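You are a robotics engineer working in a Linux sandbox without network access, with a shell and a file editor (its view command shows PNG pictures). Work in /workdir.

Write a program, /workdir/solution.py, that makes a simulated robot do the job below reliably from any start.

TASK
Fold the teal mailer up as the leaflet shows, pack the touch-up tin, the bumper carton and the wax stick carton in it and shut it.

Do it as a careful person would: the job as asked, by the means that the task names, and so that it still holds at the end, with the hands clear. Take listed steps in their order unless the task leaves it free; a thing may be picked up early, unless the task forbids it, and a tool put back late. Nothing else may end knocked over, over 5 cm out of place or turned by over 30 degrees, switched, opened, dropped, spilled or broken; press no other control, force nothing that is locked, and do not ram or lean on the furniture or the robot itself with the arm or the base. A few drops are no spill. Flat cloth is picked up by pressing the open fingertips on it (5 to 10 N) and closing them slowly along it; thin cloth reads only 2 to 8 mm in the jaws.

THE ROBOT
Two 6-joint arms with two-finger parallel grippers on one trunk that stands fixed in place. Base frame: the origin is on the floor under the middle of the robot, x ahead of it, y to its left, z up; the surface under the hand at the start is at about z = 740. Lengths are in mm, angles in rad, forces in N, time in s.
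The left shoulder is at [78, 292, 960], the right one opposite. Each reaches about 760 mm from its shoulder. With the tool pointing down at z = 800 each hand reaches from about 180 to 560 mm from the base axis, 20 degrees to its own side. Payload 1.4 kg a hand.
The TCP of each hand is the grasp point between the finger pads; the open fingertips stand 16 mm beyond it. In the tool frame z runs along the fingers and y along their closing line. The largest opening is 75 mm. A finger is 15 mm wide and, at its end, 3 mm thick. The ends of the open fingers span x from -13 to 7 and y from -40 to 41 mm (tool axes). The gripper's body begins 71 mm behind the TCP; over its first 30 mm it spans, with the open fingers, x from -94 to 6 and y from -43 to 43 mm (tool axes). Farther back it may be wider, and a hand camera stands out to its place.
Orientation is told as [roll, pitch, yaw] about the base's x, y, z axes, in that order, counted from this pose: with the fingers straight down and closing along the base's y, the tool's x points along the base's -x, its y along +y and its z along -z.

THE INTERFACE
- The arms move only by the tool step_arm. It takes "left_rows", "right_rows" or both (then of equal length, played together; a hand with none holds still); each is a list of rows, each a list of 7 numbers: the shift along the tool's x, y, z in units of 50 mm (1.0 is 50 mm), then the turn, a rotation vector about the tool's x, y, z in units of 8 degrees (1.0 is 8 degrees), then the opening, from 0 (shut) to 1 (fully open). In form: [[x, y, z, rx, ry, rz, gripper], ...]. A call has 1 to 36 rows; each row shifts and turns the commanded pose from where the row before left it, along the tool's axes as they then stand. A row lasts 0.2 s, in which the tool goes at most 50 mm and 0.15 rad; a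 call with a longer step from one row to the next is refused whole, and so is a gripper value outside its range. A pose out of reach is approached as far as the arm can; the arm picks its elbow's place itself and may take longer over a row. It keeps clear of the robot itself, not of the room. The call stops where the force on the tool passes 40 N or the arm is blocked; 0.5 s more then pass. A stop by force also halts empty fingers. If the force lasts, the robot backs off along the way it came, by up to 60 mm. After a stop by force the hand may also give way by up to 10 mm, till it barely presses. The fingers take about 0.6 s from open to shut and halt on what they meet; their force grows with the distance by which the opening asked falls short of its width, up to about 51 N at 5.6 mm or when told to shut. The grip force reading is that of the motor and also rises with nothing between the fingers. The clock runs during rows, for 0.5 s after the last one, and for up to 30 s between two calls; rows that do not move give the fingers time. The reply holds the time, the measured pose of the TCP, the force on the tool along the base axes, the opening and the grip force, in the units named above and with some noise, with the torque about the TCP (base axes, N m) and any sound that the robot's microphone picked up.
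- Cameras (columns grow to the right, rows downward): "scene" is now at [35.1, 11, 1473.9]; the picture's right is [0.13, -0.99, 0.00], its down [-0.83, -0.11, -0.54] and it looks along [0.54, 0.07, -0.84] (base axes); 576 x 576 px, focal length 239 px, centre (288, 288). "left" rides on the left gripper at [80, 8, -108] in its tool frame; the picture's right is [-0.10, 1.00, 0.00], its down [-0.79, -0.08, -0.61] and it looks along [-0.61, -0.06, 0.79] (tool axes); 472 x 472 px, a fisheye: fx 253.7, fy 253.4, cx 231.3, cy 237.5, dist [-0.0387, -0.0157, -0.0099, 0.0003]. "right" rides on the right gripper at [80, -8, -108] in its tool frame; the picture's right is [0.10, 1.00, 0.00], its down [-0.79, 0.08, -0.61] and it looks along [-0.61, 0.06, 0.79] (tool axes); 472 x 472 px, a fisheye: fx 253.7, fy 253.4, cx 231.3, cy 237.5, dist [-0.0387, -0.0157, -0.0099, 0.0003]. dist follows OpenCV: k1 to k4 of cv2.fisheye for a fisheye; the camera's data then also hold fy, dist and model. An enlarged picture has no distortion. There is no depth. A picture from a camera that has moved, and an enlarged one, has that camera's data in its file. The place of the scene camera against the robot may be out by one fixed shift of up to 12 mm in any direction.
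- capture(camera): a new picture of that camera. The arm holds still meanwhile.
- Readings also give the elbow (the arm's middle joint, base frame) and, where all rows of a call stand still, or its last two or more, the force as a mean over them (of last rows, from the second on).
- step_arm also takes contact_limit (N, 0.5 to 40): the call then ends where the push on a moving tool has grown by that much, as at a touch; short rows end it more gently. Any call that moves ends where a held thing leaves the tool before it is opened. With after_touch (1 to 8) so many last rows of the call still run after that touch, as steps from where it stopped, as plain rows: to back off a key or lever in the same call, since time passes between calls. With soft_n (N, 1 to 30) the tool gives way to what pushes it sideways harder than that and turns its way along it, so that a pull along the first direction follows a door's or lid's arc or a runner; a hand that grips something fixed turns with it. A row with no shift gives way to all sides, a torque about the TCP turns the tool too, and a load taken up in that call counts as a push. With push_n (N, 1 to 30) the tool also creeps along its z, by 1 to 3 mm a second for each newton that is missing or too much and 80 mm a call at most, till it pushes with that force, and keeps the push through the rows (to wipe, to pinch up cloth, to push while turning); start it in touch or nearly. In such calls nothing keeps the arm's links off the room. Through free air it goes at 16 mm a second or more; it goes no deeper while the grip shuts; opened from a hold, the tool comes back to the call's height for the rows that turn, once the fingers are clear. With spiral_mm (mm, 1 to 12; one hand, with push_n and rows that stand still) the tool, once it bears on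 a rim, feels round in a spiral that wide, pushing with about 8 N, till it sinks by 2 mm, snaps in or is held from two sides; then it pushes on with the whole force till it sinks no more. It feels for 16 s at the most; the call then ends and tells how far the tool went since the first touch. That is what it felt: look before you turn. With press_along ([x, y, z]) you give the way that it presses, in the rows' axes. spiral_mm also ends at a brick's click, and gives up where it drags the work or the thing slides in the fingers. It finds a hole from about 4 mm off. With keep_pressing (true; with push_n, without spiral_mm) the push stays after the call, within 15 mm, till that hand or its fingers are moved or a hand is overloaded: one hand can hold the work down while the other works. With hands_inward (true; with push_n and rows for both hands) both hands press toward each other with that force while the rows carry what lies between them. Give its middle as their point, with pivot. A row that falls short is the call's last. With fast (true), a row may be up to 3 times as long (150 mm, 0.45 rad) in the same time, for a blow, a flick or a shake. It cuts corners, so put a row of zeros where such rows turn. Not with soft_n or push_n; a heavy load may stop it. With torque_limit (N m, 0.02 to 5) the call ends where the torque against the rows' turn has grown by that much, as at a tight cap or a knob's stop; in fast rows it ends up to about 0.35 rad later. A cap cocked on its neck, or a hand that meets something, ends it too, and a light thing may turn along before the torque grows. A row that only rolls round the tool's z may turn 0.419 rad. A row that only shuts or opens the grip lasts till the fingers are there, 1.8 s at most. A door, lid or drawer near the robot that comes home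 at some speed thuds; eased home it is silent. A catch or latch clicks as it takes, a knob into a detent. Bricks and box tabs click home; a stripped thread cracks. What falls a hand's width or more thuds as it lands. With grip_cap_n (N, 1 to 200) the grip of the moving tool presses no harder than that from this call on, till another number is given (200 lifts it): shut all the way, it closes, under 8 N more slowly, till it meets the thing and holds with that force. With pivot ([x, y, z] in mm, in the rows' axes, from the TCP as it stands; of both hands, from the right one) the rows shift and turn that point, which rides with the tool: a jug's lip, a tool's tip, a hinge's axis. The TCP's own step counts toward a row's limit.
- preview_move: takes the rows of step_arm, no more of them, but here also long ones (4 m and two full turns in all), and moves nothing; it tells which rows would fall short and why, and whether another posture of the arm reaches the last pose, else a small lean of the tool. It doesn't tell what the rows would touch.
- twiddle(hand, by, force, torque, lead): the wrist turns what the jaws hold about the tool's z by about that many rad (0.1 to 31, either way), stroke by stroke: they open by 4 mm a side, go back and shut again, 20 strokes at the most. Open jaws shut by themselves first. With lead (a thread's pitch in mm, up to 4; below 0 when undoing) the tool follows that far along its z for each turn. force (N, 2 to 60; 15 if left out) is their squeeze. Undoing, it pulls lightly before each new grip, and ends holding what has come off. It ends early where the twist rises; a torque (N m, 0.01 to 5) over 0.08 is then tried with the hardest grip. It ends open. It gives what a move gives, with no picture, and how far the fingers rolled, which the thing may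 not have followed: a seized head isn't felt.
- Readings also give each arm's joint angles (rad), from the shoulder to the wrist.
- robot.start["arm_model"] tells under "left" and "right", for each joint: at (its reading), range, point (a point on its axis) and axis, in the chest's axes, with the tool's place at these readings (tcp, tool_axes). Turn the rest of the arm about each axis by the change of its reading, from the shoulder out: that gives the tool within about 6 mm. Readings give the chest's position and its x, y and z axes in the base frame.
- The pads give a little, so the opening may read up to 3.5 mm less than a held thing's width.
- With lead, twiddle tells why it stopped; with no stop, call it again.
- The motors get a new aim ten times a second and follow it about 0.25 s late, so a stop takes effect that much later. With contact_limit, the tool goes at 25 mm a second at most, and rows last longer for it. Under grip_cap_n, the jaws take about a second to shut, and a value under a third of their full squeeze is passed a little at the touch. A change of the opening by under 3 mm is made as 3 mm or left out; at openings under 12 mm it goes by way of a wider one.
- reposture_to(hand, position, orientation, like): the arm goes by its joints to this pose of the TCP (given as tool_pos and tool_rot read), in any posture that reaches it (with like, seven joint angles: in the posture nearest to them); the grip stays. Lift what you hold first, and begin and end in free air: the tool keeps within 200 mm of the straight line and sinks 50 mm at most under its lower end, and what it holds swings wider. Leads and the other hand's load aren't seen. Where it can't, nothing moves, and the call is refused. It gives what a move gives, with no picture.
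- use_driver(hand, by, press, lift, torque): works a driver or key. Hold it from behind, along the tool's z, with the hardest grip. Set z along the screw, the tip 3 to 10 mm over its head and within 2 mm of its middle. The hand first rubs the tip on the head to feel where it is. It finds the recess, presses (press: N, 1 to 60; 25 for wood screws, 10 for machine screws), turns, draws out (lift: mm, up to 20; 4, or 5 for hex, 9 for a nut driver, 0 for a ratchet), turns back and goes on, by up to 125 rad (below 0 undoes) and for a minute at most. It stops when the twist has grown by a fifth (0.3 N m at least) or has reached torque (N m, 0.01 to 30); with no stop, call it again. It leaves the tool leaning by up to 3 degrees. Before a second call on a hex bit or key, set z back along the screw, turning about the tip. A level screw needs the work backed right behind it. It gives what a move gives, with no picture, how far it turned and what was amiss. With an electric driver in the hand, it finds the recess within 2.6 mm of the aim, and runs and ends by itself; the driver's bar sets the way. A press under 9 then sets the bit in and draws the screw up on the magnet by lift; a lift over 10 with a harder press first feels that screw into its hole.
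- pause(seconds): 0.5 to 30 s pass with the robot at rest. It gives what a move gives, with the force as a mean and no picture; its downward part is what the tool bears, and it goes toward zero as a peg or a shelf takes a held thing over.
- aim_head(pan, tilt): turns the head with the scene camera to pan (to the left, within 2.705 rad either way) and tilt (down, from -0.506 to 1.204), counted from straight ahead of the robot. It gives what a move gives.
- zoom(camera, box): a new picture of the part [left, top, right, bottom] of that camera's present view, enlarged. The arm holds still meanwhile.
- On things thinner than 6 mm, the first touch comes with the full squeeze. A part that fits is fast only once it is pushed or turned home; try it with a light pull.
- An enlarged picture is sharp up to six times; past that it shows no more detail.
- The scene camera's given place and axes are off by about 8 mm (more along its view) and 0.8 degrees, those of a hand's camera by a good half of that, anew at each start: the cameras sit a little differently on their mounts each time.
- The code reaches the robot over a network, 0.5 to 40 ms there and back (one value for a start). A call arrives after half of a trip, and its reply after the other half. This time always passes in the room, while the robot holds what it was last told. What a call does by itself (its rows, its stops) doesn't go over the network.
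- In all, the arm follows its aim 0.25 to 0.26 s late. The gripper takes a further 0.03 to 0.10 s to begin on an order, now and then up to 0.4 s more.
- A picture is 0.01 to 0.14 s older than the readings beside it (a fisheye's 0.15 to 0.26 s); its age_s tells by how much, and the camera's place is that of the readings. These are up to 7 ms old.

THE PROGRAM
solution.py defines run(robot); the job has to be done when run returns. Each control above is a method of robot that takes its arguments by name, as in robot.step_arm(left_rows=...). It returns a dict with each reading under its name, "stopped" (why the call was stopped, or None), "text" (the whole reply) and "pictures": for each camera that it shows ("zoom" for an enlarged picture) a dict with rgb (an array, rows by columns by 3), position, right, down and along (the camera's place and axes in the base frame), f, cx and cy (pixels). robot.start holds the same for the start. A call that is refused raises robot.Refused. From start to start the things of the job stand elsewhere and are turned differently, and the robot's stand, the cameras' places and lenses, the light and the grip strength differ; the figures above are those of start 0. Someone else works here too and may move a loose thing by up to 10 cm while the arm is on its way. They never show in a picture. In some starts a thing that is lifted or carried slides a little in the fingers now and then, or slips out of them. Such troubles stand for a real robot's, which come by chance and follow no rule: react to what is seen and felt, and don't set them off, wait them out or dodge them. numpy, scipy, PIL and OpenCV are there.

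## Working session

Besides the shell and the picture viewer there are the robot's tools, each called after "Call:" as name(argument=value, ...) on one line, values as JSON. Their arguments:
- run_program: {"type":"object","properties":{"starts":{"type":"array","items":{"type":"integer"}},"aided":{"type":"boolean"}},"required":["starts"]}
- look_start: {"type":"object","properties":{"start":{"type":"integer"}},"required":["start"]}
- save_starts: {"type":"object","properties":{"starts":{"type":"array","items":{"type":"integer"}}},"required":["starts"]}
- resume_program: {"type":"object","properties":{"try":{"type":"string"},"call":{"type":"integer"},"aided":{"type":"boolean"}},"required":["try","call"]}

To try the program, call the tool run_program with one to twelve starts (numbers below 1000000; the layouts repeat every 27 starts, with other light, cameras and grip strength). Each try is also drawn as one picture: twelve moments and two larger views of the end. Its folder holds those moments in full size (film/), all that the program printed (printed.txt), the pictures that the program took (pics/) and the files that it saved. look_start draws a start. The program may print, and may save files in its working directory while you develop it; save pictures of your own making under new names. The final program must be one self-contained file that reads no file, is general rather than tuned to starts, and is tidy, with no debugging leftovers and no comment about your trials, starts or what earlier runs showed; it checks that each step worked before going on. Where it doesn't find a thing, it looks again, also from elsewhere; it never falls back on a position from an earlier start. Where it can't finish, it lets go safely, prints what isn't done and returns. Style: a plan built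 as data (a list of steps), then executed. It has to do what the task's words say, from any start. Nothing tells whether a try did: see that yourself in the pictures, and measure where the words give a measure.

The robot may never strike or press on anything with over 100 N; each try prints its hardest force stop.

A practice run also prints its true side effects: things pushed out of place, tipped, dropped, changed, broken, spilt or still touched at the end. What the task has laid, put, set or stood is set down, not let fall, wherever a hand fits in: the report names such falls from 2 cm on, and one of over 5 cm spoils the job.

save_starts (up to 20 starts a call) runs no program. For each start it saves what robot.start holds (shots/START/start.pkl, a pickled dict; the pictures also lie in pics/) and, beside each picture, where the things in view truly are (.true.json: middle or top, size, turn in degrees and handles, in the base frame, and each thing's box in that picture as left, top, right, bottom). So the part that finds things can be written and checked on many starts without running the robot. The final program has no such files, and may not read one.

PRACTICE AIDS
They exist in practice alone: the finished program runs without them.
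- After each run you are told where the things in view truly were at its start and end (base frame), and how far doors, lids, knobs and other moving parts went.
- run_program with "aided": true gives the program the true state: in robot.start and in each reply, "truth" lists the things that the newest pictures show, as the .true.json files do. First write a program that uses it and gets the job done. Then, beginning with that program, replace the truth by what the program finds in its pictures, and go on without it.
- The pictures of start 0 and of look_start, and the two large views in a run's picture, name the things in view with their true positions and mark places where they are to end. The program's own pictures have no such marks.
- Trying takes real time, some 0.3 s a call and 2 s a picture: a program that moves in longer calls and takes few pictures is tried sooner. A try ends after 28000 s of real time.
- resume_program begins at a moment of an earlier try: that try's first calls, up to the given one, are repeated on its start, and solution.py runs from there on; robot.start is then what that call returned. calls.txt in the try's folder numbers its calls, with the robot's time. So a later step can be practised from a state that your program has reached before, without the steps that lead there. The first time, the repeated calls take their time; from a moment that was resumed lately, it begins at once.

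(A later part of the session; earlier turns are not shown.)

```bash
cd /workdir; cat steps.py
```

```text
PARK=Way((260,300,170),ori(270,10,150))
def park(b,h='both'): b.go(h,PARK,frame=DESK)
def drag(b,N,pts={'left':(-120,0),'right':(120,0)}):
    R=ori(300)
    def W(h,X,z,f=None,**k): p=ap(inv(DESK)@X,(*pts[h],0)); return Way((p[0]*SIDE[h],p[1],z),R,0,f,**k)
    b.go({h:[W(h,b.M,70),W(h,b.M,35)] for h in HANDS},frame=DESK)
    for h in HANDS: b.sight(h,'drag')
    b.go({h:[W(h,b.M,8,step=10),W(h,b.M,2,(0,0,-6),step=3)] for h in HANDS},frame=DESK)
    for i in range(3):
        M=b.M; pts={h:ap(inv(M)@b.a[h].now,TIP)[:2] for h in HANDS}; w={}
        if max(norm(ap(N,(*p,0))-ap(M,(*p,0))) for p in pts.values())<5: break
        for h in HANDS:
            d=(ap(N,(*pts[h],0))-ap(M,(*pts[h],0)))@DESK[:3,:3]*A(SIDE[h],1,1)
            w[h]=[W(h,mix(M,N,t),2,d/max(norm(d),5)*2.5+A(0,0,-6),step=8) for t in np.linspace(0,1,5)[1:]]+[W(h,N,2,(0,0,-6))]
        b.go(w,frame=DESK); b.M=N; far=max(norm(ap(N,(*p,0))-ap(M,(*p,0))) for p in pts.values())
        b.sight('left','dragged',moved=3+far/8); b.sight('right','dragged'); tell(b,'dragged',*HANDS)
    pts={h:ap(inv(b.M)@b.a[h].now,TIP)[:2] for h in HANDS}
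    b.go({h:[W(h,b.M,3),W(h,b.M,12),W(h,b.M,70)] for h in HANDS},frame=DESK)
def anchor(b,h,p,R,gap,force=22,over=90):
    up=-R[:,2]; b.go(h,Way(A(*p,0)+up*over,R,gap/75),Way(A(*p,0)+up*25,R),hold=2); b.sight(h,'anchor')
    b.go(h,Way(A(*p,3)+up*6,R,step=8),*[Way((*p,2),R,f=(0,0,-force*t*t),step=3) for t in np.linspace(.2,1,9)]); b.hold=(h,p,R,force); tell(b,'held',h)
def let_go(b,over=90):
    h,p,R,force=b.hold; up=-R[:,2]; b.go(h,*[Way((*p,2),R,f=(0,0,-force*t*t)) for t in np.linspace(.8,.2,5)],Way((*p,4),R),Way(A(*p,0)+up*over,R))
def braced(b,h,*ways,**k):
    """moves a hand while the one that holds the mailer down pushes back against it"""
    o,p,R,force=b.hold
    return b.go({h:ways,o:[Way((*p,2),R,f=(.6*w.f[0],-.6*w.f[1],-force) if w.f is not None else (0,0,-force)) for w in ways]},**k)
def named(h,n): return n if n in PANELS else h+' '+n
def spot(b,h,panel,p,**ang):
    """where a point of the flat blank is, in the right hand's terms"""
    m=A(SIDE[h],1,1); return ap(fold(dict(b.ang,**{named(h,k):x for k,x in ang.items()}))[named(h,panel)],A(*p,0)[:3]*m)*m
def lift(b,h,panels,edge,goal,top=62,finger=-1,tilt=0):
    """bends a flat panel up by its edge: the tip of an open finger bears on the edge, always along the panel"""
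    panel=panels[-1]; _,o,d,outline=PANELS[named('right',panel)]; d=A(*d,0); r=(A(*edge)-o)@d[:2]+len(panels)-1; hinge=A(*edge,0)-r*d; out=math.atan2(d[1],d[0])/D
    up=A(0,0,1); moved=2; need=1.05*np.ptp(np.array(outline)@A(d[1],-d[0]))/r; now=0
    def W(a,x=0,z=0,push=0,bend=0,down=0,**k):
        c,s=cs(a); e=c*d+s*up; R=ori(out+90*finger,8,out+180)@ry(-np.interp(a,(10,40),(0,tilt)))
        gap=np.interp(a,(20,60),(75,55))
        return Way(hinge+(r+x)*e+(z-1+min(a/5,2))*up,R,gap/75,-push*e+bend*(c*up-s*d)-down*up,(3,gap/2*finger,16),**k)
    def height(): return spot(b,h,panel,edge)[2]-MID
    b.go(h,W(0,9,90))
    for attempt in range(6):
        b.go(h,W(0,12,19+height()),hold=2); b.sight(h,'lift',moved=moved,**{p:12 if p==panel else 3 for p in panels}); now=max(math.asin(height()/r)/D,0); tell(b,f'bend {height():.0f}')
        if height()>goal: return b.go(h,W(0,20,100))
        down=4*(now<3); low=-2*(now>=3)
        b.go(h,W(now,6,8,step=7),W(now,6,low,down=down/2,step=3),W(now,6,low,down=down),trim=0 if down else 2)
        braced(b,h,*[W(now,6-6*t,low,11*t,0,down) for t in np.linspace(0,1,9)[1:]]); tell(b,'in',h)
        braced(b,h,W(now,0,low,10,0,down/2),W(now,0,low,8,0,down/4),hold=0); moved=2
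        for lo,hi in itertools.pairwise(np.linspace(now,top,4)):
            braced(b,h,*[W(a,0,0,8,need*min((a-now)/15,1),step=4,ang={panel:a}) for a in np.linspace(lo,hi,5)[1:]],hold=0); a=hi; b.picture(h); tell(b,round(a),h)
            if b.miss(h)@(cs(a)[0]*d+cs(a)[1]*up)<-16: moved=5; break
        else: b.wait(2)
        rest=max(now,(a-15)*.5); braced(b,h,W(a,0,0,4,need),W(a,0),W(a,10,step=8),W(a/2,14,ang={panel:rest}))
    raise Trouble('the edge would not come up')
def raise_back(b,h,top):
    """one open finger goes under the root of the lifted wing and swings the lid and the back wall up"""
    def W(a,r=20,below=0,f=0,w=33,**k):
        X=fold({'back':a,'right wing':w})['right wing']; c,s=cs(np.interp(a,(0,30,100),(-15,5,45)))
        y=X[:3,2]; z=X[:3,:3]@A(-c,-s,0)
        return Way(ap(X,(92.4+r,186,-MID-below)),np.c_[np.cross(y,z),y,z],40/75,y*f,(3,-20,16),**k)
    b.go(h,W(0,110,0,w=45),W(0,85,14),hold=2); b.sight(h,'wing',wing=8); wing=b.ang[h+' wing']
    b.go(h,W(0,66,7+60*math.sin(max(33-wing,0)*D),step=8),W(0,40,6,step=6),W(0,22,3,step=4)); tell(b,'under',h)
    for lo,hi in((0,30),(30,top)):
        b.go(h,*[W(a,f=2,step=10,ang={'back':a,'wing':36}) for a in np.linspace(lo,hi,8)[1:]]); tell(b,hi,h)
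    b.wait(3); rest=top*.47
    b.go(h,*[W(a,ang={'back':max(a,rest)}) for a in np.linspace(top,rest,6)[1:]],W(rest-8,30,6),W(rest-8,100,10,ang={'wing':32}),hold=2); b.sight(h,'rest',back=10,lid=6,wing=8); tell(b,'rest')
def back_way(a,off=0,u=78,**k):
    r=np.interp(a,(0,40,120,150),(128,120,120,105)); c,s=cs(a); yaw=np.interp(a,(0,15,50,90,150),(-22,-18,-5,5,0)); off=off+5
    return Way((u,56.5+r*c+off*s,max(5,r*s-off*c)),rz(yaw)@ori(270,56,180),0,**k)
def crease_back(b,h,top,secs):
    now=b.ang['back']
    b.go(h,back_way(now,15,200),back_way(now,15,170),hold=2); b.sight(h,'lid',back=8); now=b.ang['back']; b.go(h,back_way(now,15))
    for lo,hi in((now,100),(100,135),(135,top)):
        if now<hi<=top and lo<hi: b.go(h,*[back_way(a,ang={'back':a}) for a in np.linspace(max(lo,now),hi,8)[1:]]); tell(b,round(hi),h); snap(b)
    b.wait(secs); tell(b,'waited',h); rest=top*.55
    b.go(h,*[back_way(a,ang={'back':max(a,rest)}) for a in np.linspace(top,rest-12,8)[1:]],back_way(rest-12,0,180),hold=2); b.sight(h,'rest',back=10,lid=6); tell(b,'rest')
def crease_front(b,h,top,secs,u=-45):
    """a shut finger takes the lifted front wall by its edge and bends it over"""
    def W(a,off=0,f=0,**k):
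        c,s=cs(a); C,S=cs(max(a,90)); off+=4.5; R=ori(350,np.interp(a,(60,140),(7,25)),np.interp(a,(60,140),(90,125)))
        return Way((u,-56.4-69*c+12*C-off*S,max(69*s-12*S-off*C,4)),R,0,(0,f*s,f*c),**k)
    w=W(b.ang['front'],8); b.go(h,Way(w.p+A(0,0,90),w.R,0),Way(w.p+A(0,0,30),w.R),hold=2); b.sight(h,'front',front=8); now=b.ang['front']
    b.go(h,W(now,8,step=8),W(now))
    for lo,hi in((now,90),(90,top)):
        if lo<hi: braced(b,h,*[W(a,f=3,step=10,ang={'front':a}) for a in np.linspace(lo,hi,8)[1:]]); tell(b,hi,h); snap(b)
    b.wait(secs); tell(b,'waited',h); rest=top*.57
    braced(b,h,*[W(a,ang={'front':max(a,rest)}) for a in np.linspace(top,rest-12,6)[1:]]); w=W(rest-12,5); b.go(h,Way(w.p+A(0,0,50),w.R),hold=2); b.sight(h,'rest',front=10); tell(b,'rest')
EAR_POSES={'front':((275,58,178),(270,58,172),(270,58,165),(275,58,170)),'back':((280,58,180),(272,58,148),(270,56,110),(270,54,100))}
def fold_ear(b,h,wall,top=142,secs=3):
    """a shut finger sweeps an ear round its crease, far enough that it springs back to a right angle"""
    ear=wall+' ear'; sv,z=(1,29) if wall=='back' else (-1,22)
    def W(a,off=0,up=0,**k):
        r=np.interp(a,(0,90,140),(44,33,42))
        X=fold({wall:b.ang[wall],'right '+ear:a})['right '+ear]
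        R=ori(*[np.interp(a,(0,45,90,150),c) for c in zip(*EAR_POSES[wall])])
        return Way(ap(X,(100+r,sv*(56.4+z),-MID-4-off))-R[:,2]*up,R,0,**k)
    now=b.ang[h+' '+ear]; b.go(h,W(now,12,up=130),W(now,12,up=55),hold=2); b.sight(h,'ear',**{ear:6,wall:4}); tell(b,'over',h)
    b.go(h,W(now,12,step=12))
    for lo,hi in((now,50),(50,90),(90,top)):
        b.go(h,*[W(a,step=8,ang={ear:a}) for a in np.linspace(lo,hi,6)[1:]]); b.picture(h); tell(b,hi,h)
    b.wait(secs); rest=top*.57
    b.go(h,*[W(a,step=10,ang={ear:max(a,rest)}) for a in np.linspace(top,rest-10,6)[1:]],W(rest-10,6,up=40),W(rest-10,6,up=70),hold=2); b.sight(h,'rest',**{ear:10,wall:4}); tell(b,'rest')
def firmly(b,h,ways,more=None,most=5):
    """goes through the waypoints one by one, leaning harder on whatever holds the hand back"""
    more=np.zeros(3) if more is None else more
    for w in ways:
        w.f=more+(0 if w.f is None else A(*w.f)); braced(b,h,w,hold=0); more[:]=np.clip(more-.15*b.miss(h),-most,most)
def roll_side(b,h,v=-8):
    """raises a side wall; one finger then holds it up while the other turns the inner wall over the ears, and the two pinch its tabs home"""
    def state(outer,bend): return {'outer':outer,'top':bend*bend/360,'inner':bend-bend*bend/360}
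    def point(outer,bend,s=38,off=0): return ap(fold({'right '+k:x for k,x in state(outer,bend).items()})['right inner'],(179.2+s,v,-MID-off))
    def W(p,lean,gap,f=(0,0),**k): return Way(p,ry(lean)@ori(270,30,90),gap/75,(-f[0],0,-f[1]),(2,gap/2,16),**k)
    def rising(outer,s,gap): return W(point(outer,50,s,1),57,gap,2.5*cs(65-outer)*(1,-1),step=8,ang=state(outer,50))
    def turning(bend):
        p=point(90,bend); d=p-A(104.8,v,np.interp(bend,(50,180),(52,31))); f=np.interp(bend,(50,90,130,180),(2,2,3.5,3.5)),np.interp(bend,(50,90,150,180),(3,4,2,1))
        return W(p,math.atan2(d[2],-d[0])/D,norm(d),f,step=8,ang=state(90,bend))
    e=spot(b,h,'inner',(247.5,v)); more=np.zeros(3)
    b.go(h,W((290,v,90),57,0),W((270,v,20),57,0),W((e[0]+14,v,6),57,0,step=10),W((max(e[0]-e[2],200),v,6),57,0,step=6),W(point(0,50,30,1),57,0,step=5),W(point(0,50,13,1),57,0,step=5)); tell(b,'under',h)
    for name,path in(('up',[rising(*x) for x in((8,13,0),(20,13,0),(35,13,0),(50,13,0))]),('upright',[rising(*x) for x in((63,16,10),(74,22,30),(83,30,47))]+[turning(50)]),
            ('over',[turning(a) for a in range(60,91,10)]),('down',[turning(a) for a in range(100,141,10)]),('in',[turning(a) for a in range(150,181,10)])):
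        firmly(b,h,path,more); b.picture(h); tell(b,f'{name} {more}',h); snap(b,(SIDE[h]*90,0,50),130)
    w=turning(180); w.f+=more; w.g=5/75; b.go(h,w,hold=6); b.picture(h); tell(b,'pinch',h)
    R=w.R; b.go(h,Way((100,v,31),R,40/75,tip=(2,0,16)),Way((100,v,31),R),Way(A(100,v,31)-R[:,2]*90,R),hold=2); b.picture(h); tell(b,'rolled'); snap(b,(SIDE[h]*90,0,50),130)
def straighten(b,h,wall,top=92):
    """pushes the front or back wall upright from outside"""
    sv=1 if wall=='back' else -1
    def W(a,off=0,up=0,f=0,**k):
        w=back_way(a,off,**k) if sv>0 else Way(ap(fold({wall:a})[wall],(90,-105,-MID-off-10)),ori(270,56,180),0,**k)
        w.p-=w.R[:,2]*up; w.f=(0,-sv*f,0); return w
    now=b.ang[wall]; b.go(h,W(now,14,150),W(now,14,100 if sv>0 else 60),hold=2); b.sight(h,'wall',**{wall:6}); now=b.ang[wall]
    b.go(h,W(now,14),W(now)); firmly(b,h,[W(a,f=1.5,ang={wall:a}) for a in(*np.linspace(now,top,4)[1:],top)]); b.wait(2); b.picture(h); tell(b,'pushed',h)
    b.go(h,W(top),W(80,10,step=6,ang={wall:82}),W(80,10,100 if sv>0 else 60),hold=2); b.sight(h,'rest',**{wall:6}); tell(b,'rest'); b.go(h,W(80,10,150))
```

```bash
cd /workdir; cat bot.py dev.py
```

```text
class Trouble(Exception): pass
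TIP=A(2,0,16)
class Way:
    """a waypoint of the right hand in the mailer's frame (the left hand takes its mirror image)"""
    def __init__(s,p,R,g=None,f=None,tip=TIP,ang=None,step=25):
        s.p,s.R,s.g,s.f,s.tip,s.ang,s.step=A(*p),R,g,f,A(*tip),ang,step
    def of(s,h):
        m=A(SIDE[h],1,1); t=A(1,SIDE[h],1); R=m[:,None]*s.R*t
        return T(R,s.p*m-R@(s.tip*t)),s.tip*t,(A(*s.f)*m if s.f is not None else np.zeros(3))
class Arm:
    K=A(80,80,80,12,10,10)
    def lag(s):
        """how far each joint trails its command, going down and going up"""
        W,J,P=s.c.fk(s.qd); weight=np.zeros(6)
        for p,kg,n in((ap(W,(-35,0,-110)),1,6),(P[3],.6,3),(P[2],.9,2)): weight[:n]+=kg*9.81e-3*np.sum(np.cross(p-P,A(0,0,-1))*J[3:].T,1)[:n]
        rub=A(8.2,6.7,9.4,13.6,14.7,14.3)+A(0,2.6,2.3,7.7,15.8,0)*np.abs(weight); sag=A(0,.6,.3,3.5,11.4,0)*weight
        return (-rub-sag)/1000,(rub-sag)/1000
    def __init__(s,h,r):
        s.h=h; s.motor=Chain(r['arm_model'][h]); s.c=Chain(r['arm_model'][h]); s.read(r); s.mount=nominal_mount(h)
        s.cmd=s.now.copy(); s.sent=s.now.copy(); s.qd=s.q.copy(); s.off=np.zeros(6); s.g=s.gap/75; s.load=np.zeros(3); s.tip=TIP; s.short=0
    now=property(lambda s:s.c.fk(s.q)[0])
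    want=property(lambda s:s.c.fk(s.qd)[0])
    def read(s,r):
        h=s.h; s.F=A(*r[h+'_wrist_force']); s.gap=r[h+'_finger_gap']
        s.q=s.motor.ik(T(rpy(r[h+'_tool_rot']),r[h+'_tool_pos']),np.array(r[h+'_joint angles'])[s.c.keep],clip=False)[0]
    def row(s,g):
        qc=s.qd+s.off
        if s.load.any():
            M,J,_=s.c.fk(s.qd); qc=qc+(J[:3].T@s.load+J[3:].T@np.cross(M[:3,:3]@s.tip,s.load))/1000/s.K
        d=inv(s.cmd)@s.motor.fk(np.clip(qc,s.c.lim[:,0]+.01,s.c.lim[:,1]-.01))[0]
        k=min(1,49/(norm(d[:3,3])+1e-9),0.148/(norm(rv(d[:3,:3]))+1e-9))
        t=d[:3,3]*k; w=rv(d[:3,:3])*k; s.cmd=s.cmd@T(vr(w),t); s.g=g
        return [*map(float,t/50),*map(float,w/(8*D)),float(np.clip(g,0,1))]
    def follow(s,M,g):
        q,e=s.c.ik(M,s.qd,s.tip); d=q-s.qd; s.qd=q; s.short=max(s.short,e)
        lo,hi=s.lag(); s.off=np.where(d>0,np.minimum(s.off+d*8,hi),np.maximum(s.off+d*8,lo))
        return s.row(g)
    def trim(s):
        e=s.qd-s.q; lag=s.off+e; lo,hi=s.lag()
        s.off=np.clip(np.where(e>.0012,np.maximum(lag,hi),np.where(e<-.0012,np.minimum(lag,lo),s.off)),lo*2,hi*2)
        return s.row(s.g)
    def still(s): return [0]*6+[s.g]
    def parts(s): return armparts(s.h,s.c,s.q,s.gap)
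class Bot:
    def __init__(s,robot):
        s.robot=robot; s.r=robot.start; s.truth=s.r.get('truth',[]); s.a={h:Arm(h,s.r) for h in HANDS}; s.n=0; s.ang={h:0. for h in HINGES}; s.M=np.eye(4)
        s.x=np.zeros(21); s.P=np.diag(np.r_[1,1,.01,np.tile(np.r_[A(.7,1,1,3,3,4)*D,6,4,3],2)]**2)
    def place(s,M,mm=15,deg=3):
        s.M=M; s.P[:3]=0; s.P[:,:3]=0; s.unsure(mm,deg)
    def unsure(s,mm,deg): s.P[:3,:3]+=np.diag(A(mm,mm,deg*D)**2)
    def where(s,h): a=s.a[h]; return ap(inv(s.M)@a.now,a.tip)*A(SIDE[h],1,1)
    def miss(s,h): a=s.a[h]; return s.M[:3,:3].T@(ap(a.now,a.tip)-ap(a.want,a.tip))*A(SIDE[h],1,1)
    def take(s,r):
        s.n+=1; s.r=r; s.truth=r.get('truth',s.truth)
        for a in s.a.values(): a.read(r)
        trace(s)
    def play(s,rows):
        for i in range(0,len(next(iter(rows.values()))),36):
            part={h:rows[h][i:i+36] for h in rows}
            r=s.robot.step_arm(**{h+'_rows':part[h] for h in rows}); s.take(r)
            short={h:re.search(r'row (\d+):.*?short by ([\d.]+) mm and ([\d.]+) rad',r.get(h+' hand out of reach, approached as far as the arm can','')) for h in rows}
            last=min([int(m[1]) for m in short.values() if m]+[99])
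            for h in rows:
                a=s.a[h]
                for k,x in enumerate(part[h][:last]):
                    t=A(*x[:3])*50; w=A(*x[3:6])*8*D; f=1
                    if short[h] and k==last-1:
                        f=1-(float(short[h][2])/norm(t) if norm(t)>100*norm(w) else float(short[h][3])/(norm(w)+1e-9))
                    a.sent=a.sent@T(vr(w*max(f,0)),t*max(f,0))
                if r['stopped']: a.sent=a.motor.fk(a.q)[0]
            if last<99 or r['stopped']:
                for h in rows:
                    a=s.a[h]; a.cmd=a.sent.copy(); a.qd=a.q.copy(); a.off=a.motor.ik(a.cmd,a.q,clip=False)[0]-a.q; a.load=np.zeros(3)
                return False
        return True
    def go(s,h,*ways,hold=1,trim=0,frame=None):
        """h: a hand, 'both', or {hand: waypoints}"""
        ways=h if isinstance(h,dict) else {k:ways for k in(HANDS if h=='both' else (h,))}
        rows={k:[] for k in ways}; F=s.M if frame is None else frame
        for i in range(max(map(len,ways.values()))):
            legs={}; n=1
            for k,w in ways.items():
                w=w[min(i,len(w)-1)]; a=s.a[k]; N,tip,f=w.of(k); N=F@N; d=inv(a.want)@N
                n=max(n,math.ceil(norm(ap(d,tip)-tip)/w.step-.01),math.ceil(norm(rv(d[:3,:3]))/D/6-.01)); a.tip=tip
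                legs[k]=(a.want@T(p=tip),N@T(p=tip),a.g,a.g if w.g is None else w.g,a.load,F[:3,:3]@f,dict(s.ang),w.ang or {})
            for j in range(1,n+1):
                t=j/n
                for k,(M,N,g0,g1,f0,f1,a0,a1) in legs.items():
                    a=s.a[k]; a.load=f0+(f1-f0)*t; rows[k].append(a.follow(mix(M,N,t)@T(p=-a.tip),g0+(g1-g0)*t))
                    for c,x in a1.items():
                        c=c if c in a0 else k+' '+c; s.ang[c]=a0[c]+(x-a0[c])*t
                planned(s)
        for k in ways: rows[k]+=[s.a[k].row(s.a[k].g) for _ in range(hold)]
        for k in ways:
            if s.a[k].short>2: log('UNREACH',k,round(s.a[k].short),s.a[k].qd/D)
            s.a[k].short=0
        if not s.play(rows): return False
        for i in range(trim):
            bad=[k for k in ways if norm(s.miss(k))>1]
            if not bad: break
            s.play({k:[s.a[k].trim(),s.a[k].still()] for k in bad})
        return True
    def wait(s,t): s.take(s.robot.pause(seconds=t))
    def picture(s,h):
        r=s.robot.capture(camera=h); s.n+=1; s.truth=r.get('truth',s.truth); return r['pictures'][h]
    def view(s,h,pic=None):
        a=s.a[h]; own=a.parts()
        return View(pic or s.picture(h),s.a[OTHER[h]].parts().values(),[v for k,v in own.items() if k[0]=='f' and k!='fore' or k in('rail','motor')],a.now@a.mount)
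    def calibrate(s,h,pic):
        E,sharp,miss=find_mount(h,pic,nominal_mount(h))
        if sharp>.25 and miss<1.5: s.a[h].mount=E
        log('mount',h,E[:3,3],round(sharp,2),round(miss,1))
    def sight(s,h,tag='',moved=1.5,pic=None,**loose):
        """looks at the mailer with a hand's camera and corrects its place, its creases and the arm's joint errors"""
        a=s.a[h]; v=s.view(h,pic); L={c:(.5 if abs(x)<1 else 3) for c,x in s.ang.items()}
        for k,x in loose.items(): k=k.replace('_',' '); L[k if k in L else h+' '+k]=x
        s.unsure(moved,moved/3); W,J,_=a.c.fk(a.q); Rt=v.pose[:3,:3].T; own=slice(3,12) if h=='left' else slice(12,21)
        def twist(p): return np.block([[Rt,-Rt@skew(v.pose[:3,3]-p)],[0*Rt,Rt]])
        H=np.zeros((6,21)); H[:,:3]=twist(s.M[:3,3])[:,[0,1,5]]; H[:,own]=-twist(W[:3,3])@np.c_[J,np.eye(6,3)]
        play=twist(ap(W,TIP))*A(1.3,1.3,1.3,.4*D,.4*D,.4*D); S=H@s.P@H.T+play@play.T
        G=inv(v.pose)@s.M; ang=dict(s.ang); r=refine(v,G,ang,L,S)
        for c in HINGES:
            if L[c]>3 and r['good'][c]<.7*r['seen'][c]+4:
                span=np.arange(max(s.ang[c]-4*L[c],-3),min(s.ang[c]+4*L[c],178),2.5); guess=dict(ang,**{c:span[scan(v,r['G'],r['ang'],c,span).argmax()]})
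                t=refine(v,G,guess,L,S)
                if t['count']>r['count']+3: r,ang=t,guess
        old=s.where(h); r['ok']=r['count']>40 and r['share']>.45
        if r['ok']:
            K=s.P@H.T@inv(S); dx=K@r['x']; s.P=s.P-K@(S-r['C'])@K.T; s.x+=dx; s.M=flat(*(s.M[:2,3]+dx[:2]),yaw_of(s.M)+dx[2]/D)
            for b,x in zip(s.a.values(),dx[3:].reshape(2,9)): b.c.bias=b.c.bias+x[:6]; b.c.shift=b.c.shift+x[6:]
            a.c.shift=s.x[own][6:]; a.c.shift=a.c.shift+ap(s.M@inv(a.mount@r['G']),a.tip)-ap(a.now,a.tip)
            for c in HINGES:
                if L[c]>1 and r['sure'][c]<.7*L[c]: s.ang[c]=r['ang'][c]
        sighted(s,h,v,r,old,tag)
        if not r['ok']: raise Trouble('lost sight of the mailer')
        return r
_log=open('log.txt','w'); _trace=[]
def log(*a): _log.write(' '.join(str(x) for x in a)+'\n'); _log.flush()
def planned(b): pass
def abbr(k): return ''.join(w[0] for w in k.split()) if ' ' in k else k
def truth_of(truth):
    P={t['name']:t for t in truth}; m=P.get('teal mailer')
    return m and flat(*m['centre'][:2],m['yaw']),{short(k):t['now'] for k,t in P.items() if 'now' in t}
def trace(b):
    r=b.r; odd=[k[:30]+':'+str(v)[:150] for k,v in r.items() if not(k.startswith(('left_','right_','chest','head','left joints','right joints','stop')) or k in('text','clock','pictures','truth'))]
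    if r['stopped'] or odd: log('!!',b.n,r['stopped'] or '',*odd)
    M,Z=truth_of(b.truth); b.tang=dict(getattr(b,'tang',{}),**Z)
    if M is not None: b.tM=M
    _trace.append(dict(n=b.n,M=getattr(b,'tM',None),ang=dict(b.tang),q={h:(a.q,a.gap,a.c.bias,a.c.shift) for h,a in b.a.items()})); pickle.dump(_trace,open('trace.pkl','wb'))
def tell(b,tag='',*hs):
    M,Z=truth_of(b.truth); m=[t for t in b.truth if t['name']=='teal mailer']
    o=f"m{[int(x) for x in m[0]['centre']]}{m[0]['yaw']:.0f}"+(f" tilt{m[0]['tilt']}" if m[0]['tilt'] else '') if m else ''
    last=getattr(b,'told',{}); b.told=dict(last,**Z)
    log(f'[{b.n}]',tag,o,*[f"{abbr(k)}={x:.0f}" for k,x in sorted(Z.items()) if abs(x-last.get(k,0))>=1],*[f"| {h[0]} {b.where(h)} e{b.miss(h)} g{b.a[h].gap:.0f}" for h in hs])
def overlay(v,G,ang,k=1):
    im=(255*(v.rgb/255)**.75).astype(np.uint8); im[~v.free]=im[~v.free]*.8; im=cv2.resize(im,None,fx=k,fy=k); i,P,q,n,b,X=v.rim(G,ang); d,ok=v.match(q,n,3)
    for p,g,o in zip(q,ok&(abs(d)<1.3),v.open(q)):
        if o: cv2.circle(im,tuple((p*k).astype(int)),1,(255,255,0) if g else (255,0,0),-1)
    return im
def sighted(b,h,v,r,old,tag):
    a=b.a[h]; im=overlay(v,r['G'],r['ang']); cv2.putText(im,f'{b.n} {h[0]} {tag}',(3,16),0,.55,(255,255,255),1); Image.fromarray(im).save(f'v{b.n:03d}.png')
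    Z=truth_of(b.truth)[1]
    pickle.dump(dict(pic=v.cam.pic,pose=v.pose,free=v.free,M=b.M,G=r['G'],ang=r['ang'],tang=dict(getattr(b,'tang',{}),**Z),h=h),open(f'v{b.n:03d}.pkl','wb'))
    log(f'[{b.n}] see',h[0],tag,r['count'],round(r['share'],2),b.where(h)-old,*[f"{abbr(k)}:{b.ang[k]:.0f}/{x:.0f}" for k,x in Z.items() if abs(b.ang[k]-x)>2])
def snap(b,P=(0,0,60),half=220):
    if not hasattr(b,'sc'): b.sc=b.picture('scene')
    c=Cam(b.sc); P=ap(b.M,P); u,v=c.proj(P); w=c.f[0]*half/norm(P-c.p); b.n+=1
    Image.fromarray(b.robot.zoom(camera='scene',box=[float(x) for x in(u-w,v-w,u+w,v+w)])['pictures']['zoom']['rgb']).save(f'v{b.n:03d}.png')
def save(b,name):
    d=dict(vars(b),robot=None,a={h:dict(vars(a),c=vars(a.c),motor=vars(a.motor)) for h,a in b.a.items()}); pickle.dump(d,open(name+'.ck','wb')); log('SAVED',name,b.n)
def load(robot,path):
    b=Bot.__new__(Bot); d=pickle.load(open(path,'rb')); vars(b).update(d); b.robot=robot; b.a={}
    for h,v in d['a'].items():
        a=Arm.__new__(Arm); vars(a).update(v); a.c=Chain.__new__(Chain); vars(a.c).update(v['c']); a.motor=Chain.__new__(Chain); vars(a.motor).update(v['motor']); b.a[h]=a
    return b
def run(robot):
    try: main(robot)
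    except Trouble as e: log('TROUBLE',e)
def begin(robot):
    b=Bot(robot); M=truth_of(b.truth)[0]; b.place(M)
    for h in HANDS: b.calibrate(h,robot.start['pictures'][h])
    for h in HANDS: b.sight(h,'start',pic=robot.start['pictures'][h])
    return b
def tipview(b,h,half=35,P=None):
    a=b.a[h]; c=Cam(b.r.get('pictures',{}).get(h) or b.picture(h)); X=ap(inv(a.mount),a.tip) if P is None else ap(inv(a.now@a.mount)@b.M,P); u,v=c.pix(X); w=c.f[0]*half/norm(X); b.n+=1
    r=b.robot.zoom(camera=h,box=[float(x) for x in(u-w,v-w,u+w,v+w)]); b.truth=r.get('truth',b.truth); im=(255*(r['pictures']['zoom']['rgb']/255)**.7).astype(np.uint8)
    cv2.putText(im,f'{b.n} {h[0]}',(3,24),0,.8,(255,255,255),2); Image.fromarray(im).save(f'v{b.n:03d}.png')
```

```bash
cd /workdir; cat base.py card.py geo.py; cat d5.py tr.py
```

```text
import math, re, itertools, pickle, time
import cv2, numpy as np
from PIL import Image
from scipy.linalg import block_diag
from scipy.ndimage import map_coordinates
from scipy.optimize import least_squares
from scipy.spatial.transform import Rotation as Rot
np.set_printoptions(precision=1,suppress=True,linewidth=170,legacy='1.25')
D=np.pi/180; HANDS=('left','right'); SIDE={'left':-1,'right':1}; OTHER={'left':'right','right':'left'}; R0=np.diag([-1.,1.,-1.]); TABLE=740
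inv=np.linalg.inv; norm=np.linalg.norm
def A(*x): return np.array(x,float)
def rv(R): return Rot.from_matrix(R).as_rotvec()
def vr(v): return Rot.from_rotvec(v).as_matrix()
def rz(a): return vr(A(0,0,a*D))
def ry(a): return vr(A(0,a*D,0))
def rx(a): return vr(A(a*D,0,0))
def rpy(r): return Rot.from_euler('xyz',r).as_matrix()@R0
def T(R=np.eye(3),p=(0,0,0)):
    M=np.eye(4); M[:3,:3]=R; M[:3,3]=p; return M
def ap(M,P): return np.asarray(P,float)@M[:3,:3].T+M[:3,3]
def mix(M,N,t): return T(M[:3,:3]@vr(t*rv(M[:3,:3].T@N[:3,:3])),M[:3,3]+t*(N[:3,3]-M[:3,3]))
def ori(cam,lean=0,to=0):
    """camera side towards azimuth cam; fingers lean by `lean` so that they point towards azimuth `to`"""
    return vr(A(np.sin(to*D),-np.cos(to*D),0)*lean*D)@rz(cam-180)@R0
def flat(x,y,yaw): return T(rz(yaw),(x,y,TABLE))
def yaw_of(M): return math.atan2(M[1,0],M[0,0])/D
DESK=flat(0,0,-90)
def skew(a): return np.array([[0,-a[2],a[1]],[a[2],0,-a[0]],[-a[1],a[0],0]])
def wrap(a): return (a+180)%360-180
def level(M): return flat(M[0,3],M[1,3],yaw_of(M))
def cs(a): return A(math.cos(a*D),math.sin(a*D))
def rodr(a,t):
    K=skew(a)
    return np.eye(3)+np.sin(t)*K+(1-np.cos(t))*K@K
class Chain:
    def __init__(s,m,chest=(0,0,960)):
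        s.keep=k=[i for i,r in enumerate(m['range']) if r[1]>r[0]]
        s.q0=np.array(m['at'])[k]; s.lim=np.array(m['range'])[k]
        s.pt=np.array(m['point'])[k]+chest; s.ax=np.array(m['axis'])[k]; s.ax/=norm(s.ax,axis=1)[:,None]
        s.tcp=np.array(m['tcp'])+chest; s.R=Rot.from_matrix(np.array(m['tool_axes']).T).as_matrix()
        s.safe=(s.lim[:,0]+A(3,3,27,3,3,3)*D,s.lim[:,1]-3*D); s.bias=np.zeros(6); s.shift=np.zeros(3)
    def fk(s,q):
        R=np.eye(3); t=s.shift; ax=[];P=[]
        for a,p,d in zip(s.ax,s.pt,q+s.bias-s.q0):
            ax.append(R@a); P.append(R@p+t)
            r=rodr(a,d); t=t+R@(p-r@p); R=R@r
        p=R@s.tcp+t; ax=np.array(ax); P=np.array(P)
        return T(R@s.R,p),np.vstack([np.cross(ax,p-P).T,ax.T]),P
    def ik(s,M,q,tip=(0,0,0),clip=True):
        """joint angles for the pose M; where it is out of reach, the point tip keeps its place and the tool leans"""
        q=np.array(q,float); w=A(1,1,1,40,40,40); lo,hi=s.safe if clip else (q-9,q+9); goal=ap(M,tip); q=np.clip(q,lo,hi)
        for i in range(60):
            N,J,_=s.fk(q); p=ap(N,tip); e=np.r_[goal-p,rv(M[:3,:3]@N[:3,:3].T)]
            J=np.vstack([J[:3]-skew(p-N[:3,3])@J[3:],J[3:]])*w[:,None]; free=np.ones(6,bool)
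            for k in range(4):
                F=J*free; d=np.linalg.solve(F.T@F+np.eye(6),F.T@(w*e)); stuck=(q<=lo)&(d<0)|(q>=hi)&(d>0)
                if not stuck.any(): break
                free&=~stuck
            q=np.clip(q+d*min(1,.3/(np.abs(d).max()+1e-12)),lo,hi)
            if np.abs(d).max()<1e-4: break
        return q,norm(e*A(1,1,1,1/D,1/D,1/D))
class Cam:
    def __init__(s,pic):
        s.pic=pic; s.p=np.array(pic['position'],float)
        s.R=Rot.from_matrix(np.array([pic['right'],pic['down'],pic['along']],float).T).as_matrix()
        s.f=np.array([pic['f'],pic.get('fy',pic['f'])]); s.c=np.array([pic['cx'],pic['cy']]); s.k=pic.get('dist')
    def pix(s,X):
        if s.k is None: return s.c+s.f*X[...,:2]/np.maximum(X[...,2:],1)
        r=norm(X[...,:2],axis=-1,keepdims=True)+1e-9; t=np.arctan2(r,X[...,2:]); k=s.k; t2=np.minimum(t,1.3)**2
        return s.c+s.f*X[...,:2]/r*t*(1+t2*(k[0]+t2*(k[1]+t2*(k[2]+t2*k[3]))))
    def proj(s,P): return s.pix((P-s.p)@s.R)
def boxp(x,y,z): return np.array(list(itertools.product(x,y,z)),float)
def cyl(a,b,r,n=8):
    a=A(*a);b=A(*b);d=(b-a)/norm(b-a);e=np.cross(d,A(.3,.5,.8));e/=norm(e);f=np.cross(d,e)
    return np.array([p+r*(np.cos(t)*e+np.sin(t)*f) for p in(a,b) for t in np.arange(n)*2*np.pi/n])
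def handparts(h,gap):
    s=-SIDE[h]; o={}
    for m,n in((1,'f+'),(-1,'f-')):
        sec=[boxp(x,(0,t),(z,)) for x,t,z in(((-2,5),3,16),((-32,6),10,-28),((-62,6),24,-57))]
        for k in(0,1): o[n+str(k)]=(np.vstack(sec[k:k+2])+A(0,gap/2,0))*A(1,m,1)
        o[n+'2']=(boxp((-82,6),(0,24),(-57,-71))+A(0,gap/2,0))*A(1,m,1)
    o['rail']=boxp((-88,5),(-43,43),(-68,-88)); o['motor']=cyl((-43.5,0,-88),(-43.5,0,-190),29); o['lump']=boxp((-94,-65),(-13,13),(-85,-112))
    o['stalk']=cyl((-20,0,-132),(85,8*s,-118),6,4); o['cam']=boxp((-12,12),(-12,12),(-24,0))@ry(-37.7).T+A(80,8*s,-108)
    return o
def armparts(h,chain,q,gap):
    M,J,P=chain.fk(q); o={k:ap(M,v) for k,v in handparts(h,gap).items()}; ax=J[3:].T; w=ap(M,(-43.5,0,-185))
    e=ax[4]*np.sign((w-P[3])@ax[4]); c=w+M[:3,2]*6
    o['wrist']=cyl(c+e*32,c+e*92,36); o['wrist2']=cyl(w-e*45,w+e*45,25); o['pitch']=cyl(P[3]-ax[3]*33,P[3]+ax[3]*33,33); o['fore']=cyl(P[2],P[3],30); o['upper']=cyl(P[1],P[2],35)
    return o
def _mirror(P): return [(-u,v) for u,v in P[::-1]]
def _both(P): return P+_mirror(P)
# name: (parent, point on the crease, direction from the crease into the panel, outline in the flat blank)
PANELS={'base':(None,(0,0),(0,1),_both([(103.4,-56.4),(103.4,56.5)])),
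 'front':('base',(0,-56.4),(0,-1),[(0,-114.5)]+_both([(6,-116),(10,-120),(11,-125.3),(100,-125.3),(100,-56.4)])),
 'back':('base',(0,56.5),(0,1),_both([(100,56.5),(100,125.5)])),
 'lid':('back',(0,125.5),(0,1),_both([(92.4,125.5),(92.4,235)])),
 'tuck':('lid',(0,235),(0,1),_both([(88,235),(88,276),(86,285.5),(81,292.5),(74,296.5),(66,298)]))}
for _s,_n in((1,'right'),(-1,'left')):
    for _k,_p,_u,_o in(('front ear','front',100,[(100,-123.5),(129,-121.5),(153,-107),(153,-64),(149.5,-60.3),(100,-60.3)]),
            ('back ear','back',100,[(100,60.3),(149.5,60.3),(153,64),(153,107),(129,121.5),(100,123.5)]),
            ('outer','base',103.4,[(103.4,-57),(110,-58),(172.2,-58),(172.2,58),(110,58),(103.4,57)]),
            ('top',_n+' outer',172.2,[(172.2,-56),(179.2,-54),(179.2,54),(172.2,56)]),
            ('inner',_n+' top',179.2,[(179.2,-54),(247.5,-51),(247.5,-42),(251,-40),(251,-20),(247.5,-18),(247.5,18),(251,20),(251,40),(247.5,42),(247.5,51),(179.2,54)]),
            ('wing','lid',92.4,[(92.4,128),(100,128.8),(110,132.6),(120,138.3),(130,146.8),(140,157.5),(152.5,174),(152.5,207.5),(92.4,229)])):
        PANELS[_n+' '+_k]=(_p,(_s*_u,0),(_s,0),_o if _s>0 else _mirror(_o))
MID=1.35
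def fold(ang):
    """pose of each panel in the mailer frame: maps flat points (u,v,0 = middle of the card)"""
    X={}
    for n,(p,o,d,_) in PANELS.items():
        if p is None: X[n]=T(p=(0,0,MID)); continue
        R=vr(A(d[1],-d[0],0)*ang.get(n,0)*D); o=A(*o,0); X[n]=X[p]@T(R,o-R@o)
    return X
def short(name):
    return name.replace('teal mailer ','').replace('wall top','top').replace(' wall','').replace('lid wing','wing').replace(' flap','')
import os,sys
_cwd=os.getcwd(); os.chdir('/tmp')
for _f in 'base card track mount bot steps dev'.split(): exec(compile(open(f'/workdir/{_f}.py').read(),_f,'exec'))
os.chdir(_cwd); log=print
from scipy.spatial import ConvexHull
START=pickle.load(open('/workdir/shots/0/start.pkl','rb'))
def _grid():
    G={}
    for n,(p,o,d,P) in PANELS.items():
        P=np.array(P,np.float32); g=np.array([(u,v) for u in np.arange(P[:,0].min(),P[:,0].max(),5) for v in np.arange(P[:,1].min(),P[:,1].max(),5) if cv2.pointPolygonTest(P,(float(u),float(v)),False)>0]).reshape(-1,2)
        e=np.vstack([np.linspace(a,b,int(np.linalg.norm(a-b)/2)+2) for a,b in zip(P,np.roll(P,1,0))]); g=np.vstack([g,e]); G[n]=np.c_[g,np.zeros(len(g))]
    return G
GRID=_grid()
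def clearance(parts,M,ang,lim=8):
    X=fold(ang); o={}
    for k,V in parts.items():
        E=ConvexHull(V).equations; lo=V.min(0)-lim-2; hi=V.max(0)+lim+2
        if V[:,2].min()-740<lim and k[0]+k[-1]!='f0': o[k,'table']=V[:,2].min()-740
        for n,G in GRID.items():
            P=ap(M@X[n],G); P=P[((P>lo)&(P<hi)).all(1)]
            if len(P):
                d=(P@E[:,:3].T+E[:,3]).max(1).min()-MID
                if d<lim: o[k,n]=d
    return o
_bx=np.load('/workdir/balls.npy')
def balls(h,M,gap,P):
    C=[];R=[]; s=1 if h=='left' else -1
    for i,t in enumerate(_bx[:36].reshape(9,4)):
        if t[3]<0: continue
        for m in((1,-1) if i>=4 else (s,)): C.append(ap(M,(t[0],m*(t[1]+(gap/2 if i>=7 else 0)),t[2]))); R.append(t[3])
    for t in(0,.2,.4,.6): C.append(P[3]*(1-t)+P[2]*t); R.append(_bx[36] if t==0 else _bx[37])
    return np.array(C+[P[4],(P[4]+P[3])/2]),np.array(R+[_bx[38],_bx[39]])
def selfgap(B):
    o={}
    for h,(C,R) in B.items():
        dx=C[:,0]-168; dz=C[:,2]-860; o['body '+h[0]]=(np.where((dx>0)&(dz>0),np.hypot(dx,dz),np.maximum(dx,dz))-R).min()
    if len(B)==2:
        (C,R),(E,S)=B.values(); o['arms']=(np.linalg.norm(C[:,None]-E,axis=2)-R[:,None]-S).min()
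    return o
def faces(M,ang,hands):
    F=[]
    if M is not None:
        for n,X in fold(ang).items(): F.append((ap(M@X,np.c_[PANELS[n][3],np.zeros(len(PANELS[n][3]))]),(40,190,170),True))
    for h,parts in hands.items():
        for k,V in parts.items():
            for t in ConvexHull(V).simplices: F.append((V[t],(220,130,90) if h=='right' else (120,140,230),False))
    return F
def draw(F,c,az,el,half=220,S=400,text=''):
    w=-A(np.cos(az*D)*np.cos(el*D),np.sin(az*D)*np.cos(el*D),np.sin(el*D)); r=A(-np.sin(az*D),np.cos(az*D),0); R=np.array([r,np.cross(w,r),w])
    img=np.full((S,S,3),245,np.uint8); Z=np.full((S,S),1e9); yy,xx=np.mgrid[:S,:S]
    for V,col,edge in F:
        Q=(V-c)@R.T*S/2/half+A(S/2,S/2,0); n=np.cross(Q-Q.mean(0),np.roll(Q,1,0)-Q.mean(0)).sum(0); n/=np.linalg.norm(n)+1e-9
        m=np.zeros((S,S),np.uint8); pts=np.round(Q[:,:2]).astype(np.int32); cv2.fillPoly(m,[pts],1)
        if edge: cv2.polylines(m,[pts],True,2)
        i=np.nonzero(m); z=np.clip(Q[0,2]-((xx[i]-Q[0,0])*n[0]+(yy[i]-Q[0,1])*n[1])/(n[2]+1e-9),Q[:,2].min(),Q[:,2].max())-(m[i]==2)
        k=z<Z[i]; i=(i[0][k],i[1][k]); Z[i]=z[k]; img[i]=np.where((m[i]==2)[:,None],20,A(*col)*(.45+.55*abs(n@A(.35,.45,.82))))
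    cv2.putText(img,text,(3,14),0,.45,(0,0,0)); return img
def sheet(imgs,cols,path='/tmp/a.png'):
    imgs=list(imgs); imgs+=[np.zeros_like(imgs[0])]*(-len(imgs)%cols)
    Image.fromarray(np.vstack([np.hstack(imgs[i:i+cols]) for i in range(0,len(imgs),cols)])).save(path)

class Fake:
    """follows every command exactly"""
    start=START
    def step_arm(s,**k): return s.pause()
    def pause(s,**k): return {'stopped':None}
FRAMES=[]
def dry(fn,M=flat(375,0,-90),ang={},pre=None,every=2,lim=4,ok=()):
    global planned,tell,snap,save
    b=Bot(Fake()); b.place(M); b.ang.update(ang); worst={}; cnt=[0]
    def take(r):
        b.n+=1
        for a in b.a.values(): a.q=a.qd; a.gap=a.g*75
    def check(b):
        cnt[0]+=1
        if cnt[0]%every: return
        B={}
        for h,a in b.a.items():
            W,J,P=a.c.fk(a.qd); B[h]=balls(h,W,a.g*75,P); parts=armparts(h,a.c,a.qd,a.g*75)
            for (k,n),d in clearance(parts,b.M,b.ang,lim).items():
                if not(k[0]+k[-1]=='f0' and (n in ok or n.split(' ',1)[-1] in ok)): worst[h[0]+':'+k+'/'+abbr(n)]=min(d,worst.get(h[0]+':'+k+'/'+abbr(n),99))
            m=np.minimum(a.qd-a.c.lim[:,0],a.c.lim[:,1]-a.qd)/D
            if m.min()<5: k=f'{h[0]}:J{m.argmin()+1}'; worst[k]=min(m.min(),worst.get(k,99))
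            x=max(V[:,0].max() for V in parts.values())
            if x>600: worst[h[0]+':far']=max(x,worst.get(h[0]+':far',0))
        for k,d in selfgap(B).items():
            if d<20: worst[k]=min(d,worst.get(k,99))
    def shot(tag): FRAMES.append((tag,faces(b.M,b.ang,{h:{k:v for k,v in armparts(h,a.c,a.qd,a.g*75).items() if k!='upper'} for h,a in b.a.items()}),b.M))
    def tell_(b,tag='',*h):
        if worst: print(tag,*[f'{k}={d:.0f}' for k,d in worst.items()])
        worst.clear(); shot(str(tag))
    b.take=take; b.sight=lambda h,tag='',**k:tell_(b,'see '+tag); tell=tell_; snap=save=lambda *a,**k:None; planned=lambda b:None
    if pre: pre(b)
    planned=check; fn(b); tell_(b,'end'); return b
def show(idx=None,az=140,el=25,cols=4,half=230,S=380,c=(0,0,90)):
    fr=FRAMES if idx is None else [FRAMES[i] for i in idx]
    sheet([draw(F,ap(M,c),az,el,half,S,t) for t,F,M in fr],cols)
_B=Bot(Fake())
def posed(h,w,M):
    a=_B.a[h]; N,tip,_=w.of(h); q,e=a.c.ik(M@N,a.qd,tip); g=w.g*75; W,J,P=a.c.fk(q)
    return dict(h=h,q=q,e=e,parts=armparts(h,a.c,q,g),balls=balls(h,W,g,P),lim=(np.minimum(q-a.c.lim[:,0],a.c.lim[:,1]-q)/D).min())
def room(p,M,ang,skip=(),lim=40):
    c=clearance(p['parts'],M,ang,lim); c={k:d for k,d in c.items() if not(k[0][0]+k[0][-1]=='f0' and (k[1] in skip or k[1].split(' ',1)[-1] in skip))}
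    c['body','']=selfgap({p['h']:p['balls']})['body '+p['h'][0]]; k=min(c,key=c.get); return c[k],k[0]+'/'+abbr(k[1])
def apart(p,q): return selfgap({p['h']:p['balls'],q['h']:q['balls']})['arms']
def picture(ps,M,ang,tag=''): FRAMES.append((tag,faces(M,ang,{p['h']:{k:v for k,v in p['parts'].items() if k!='upper'} for p in ps}),M))
def plan(h,stages,M,grid,other=(),turn=32,own=(),top=1,cap=30):
    """stages: [(tag,ang,fn(R)->Way or list)], grid: [(cam,lean,to)] -> the chain of orientations with the most room"""
    Rs=[ori(*g) for g in grid]; Q=Rot.from_matrix(np.array(Rs)).as_quat(); dist=2*np.arccos(np.clip(np.abs(Q@Q.T),0,1))/D; S=[]; why=[]
    for tag,an,fn in stages:
        s=[];w=[]
        for R in Rs:
            p=posed(h,fn(R),M)
            if p['e']>1: s.append(-99); w.append('reach'); continue
            c=clearance(p['parts'],M,an,cap); c={k[0]+'/'+abbr(k[1]):(d*3+cap*.8 if k[1].split(' ',1)[-1] in own and k[0][0]+k[0][-1]=='f0' or k[1] in own and k[0][0]+k[0][-1]=='f0' else d*1.5 if k[0][0]+k[0][-1]=='f0' else d) for k,d in c.items()}
            c['body']=selfgap({h:p['balls']})['body '+h[0]]; c['lim']=p['lim']*2; c['cap']=cap
            for o in other: c['arms']=min(apart(p,o)/1.5,c.get('arms',99))
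            k=min(c,key=c.get); s.append(c[k]); w.append(k)
        S.append(s); why.append(w)
    S=np.array(S); cost=np.exp(-S/5); V=cost[0]; back=[]
    for c in cost[1:]:
        X=V[:,None]+np.where(dist>turn,1e9,dist*1e-4); back.append(X.argmin(0)); V=X.min(0)+c
    for j in np.argsort(V)[:top]:
        path=[j]
        for B in back[::-1]: path.insert(0,B[path[0]])
        print(*[f'{st[0]}:{grid[i]} {S[n,i]:.0f} {why[n][i]};' for n,(st,i) in enumerate(zip(stages,path))])
    return [grid[i] for i in path]
def grid(cams,leans,tos): return [(c,l,t) for c in cams for l in leans for t in(tos if l else tos[:1])]
from tr import *
def prof(parts,M,ang,n):
    G=GRID[n]; P=ap(M@fold(ang)[n],G); d=np.min([(P@E[:,:3].T+E[:,3]).max(1) for E in [ConvexHull(V).equations for k,V in parts.items() if k[0]=='f' and k!='fore']],0)-MID; z=np.abs(G[:,1])-56.4
    return ' '.join(f'{lo}:{d[(z>=lo)&(z<lo+10)].min():.0f}@{np.abs(G[(z>=lo)&(z<lo+10)][d[(z>=lo)&(z<lo+10)].argmin(),0])-100:.0f}' for lo in range(10,70,10))
if __name__=='__main__':
  M=flat(385,0,-90)
  for wall,sv,z in(('front',-1,21),('back',1,29)):
    for e in(0,30,60,90,140):
        an={'back':78,'front':78,f'right {wall} ear':e}; X=fold(an)[f'right {wall} ear']; r=np.interp(e,(0,90,140),(44,33,42)); R=ori(*[np.interp(e,(0,45,90,150),c) for c in zip(*EAR_POSES[wall])])
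        p=posed('right',Way(ap(X,(100+r,sv*(56.4+z),-MID-4)),R,0),M); print(wall,e,prof(p['parts'],M,an,f'right {wall} ear'))
import geo; from geo import *
import glob
def trace_of(run=None): return pickle.load(open((run or sorted(glob.glob('/workdir/runs/*'))[-1])+'/trace.pkl','rb'))
def frame(t):
    H={}
    for h,(q,g,bias,shift) in t['q'].items():
        c=geo._B.a[h].c; c.bias,c.shift=bias,shift; H[h]={k:v for k,v in armparts(h,c,q,g).items() if k!='upper'}
    return H
if __name__=='__main__':
    lo,hi=int(sys.argv[1]),int(sys.argv[2])
    for t in trace_of():
        if lo<=t['n']<=hi:
            H=frame(t); print(t['n'],t['M'][:2,3],round(yaw_of(t['M'])),*[f"{h[0]}:{k}/{abbr(n)}={d:.0f}" for h in H for (k,n),d in clearance(H[h],t['M'],t['ang'],10).items()])
            FRAMES.append((str(t['n']),faces(t['M'],t['ang'],H),t['M']))
    if len(sys.argv)>3: show(az=float(sys.argv[3]),el=float(sys.argv[4]),half=200)
```

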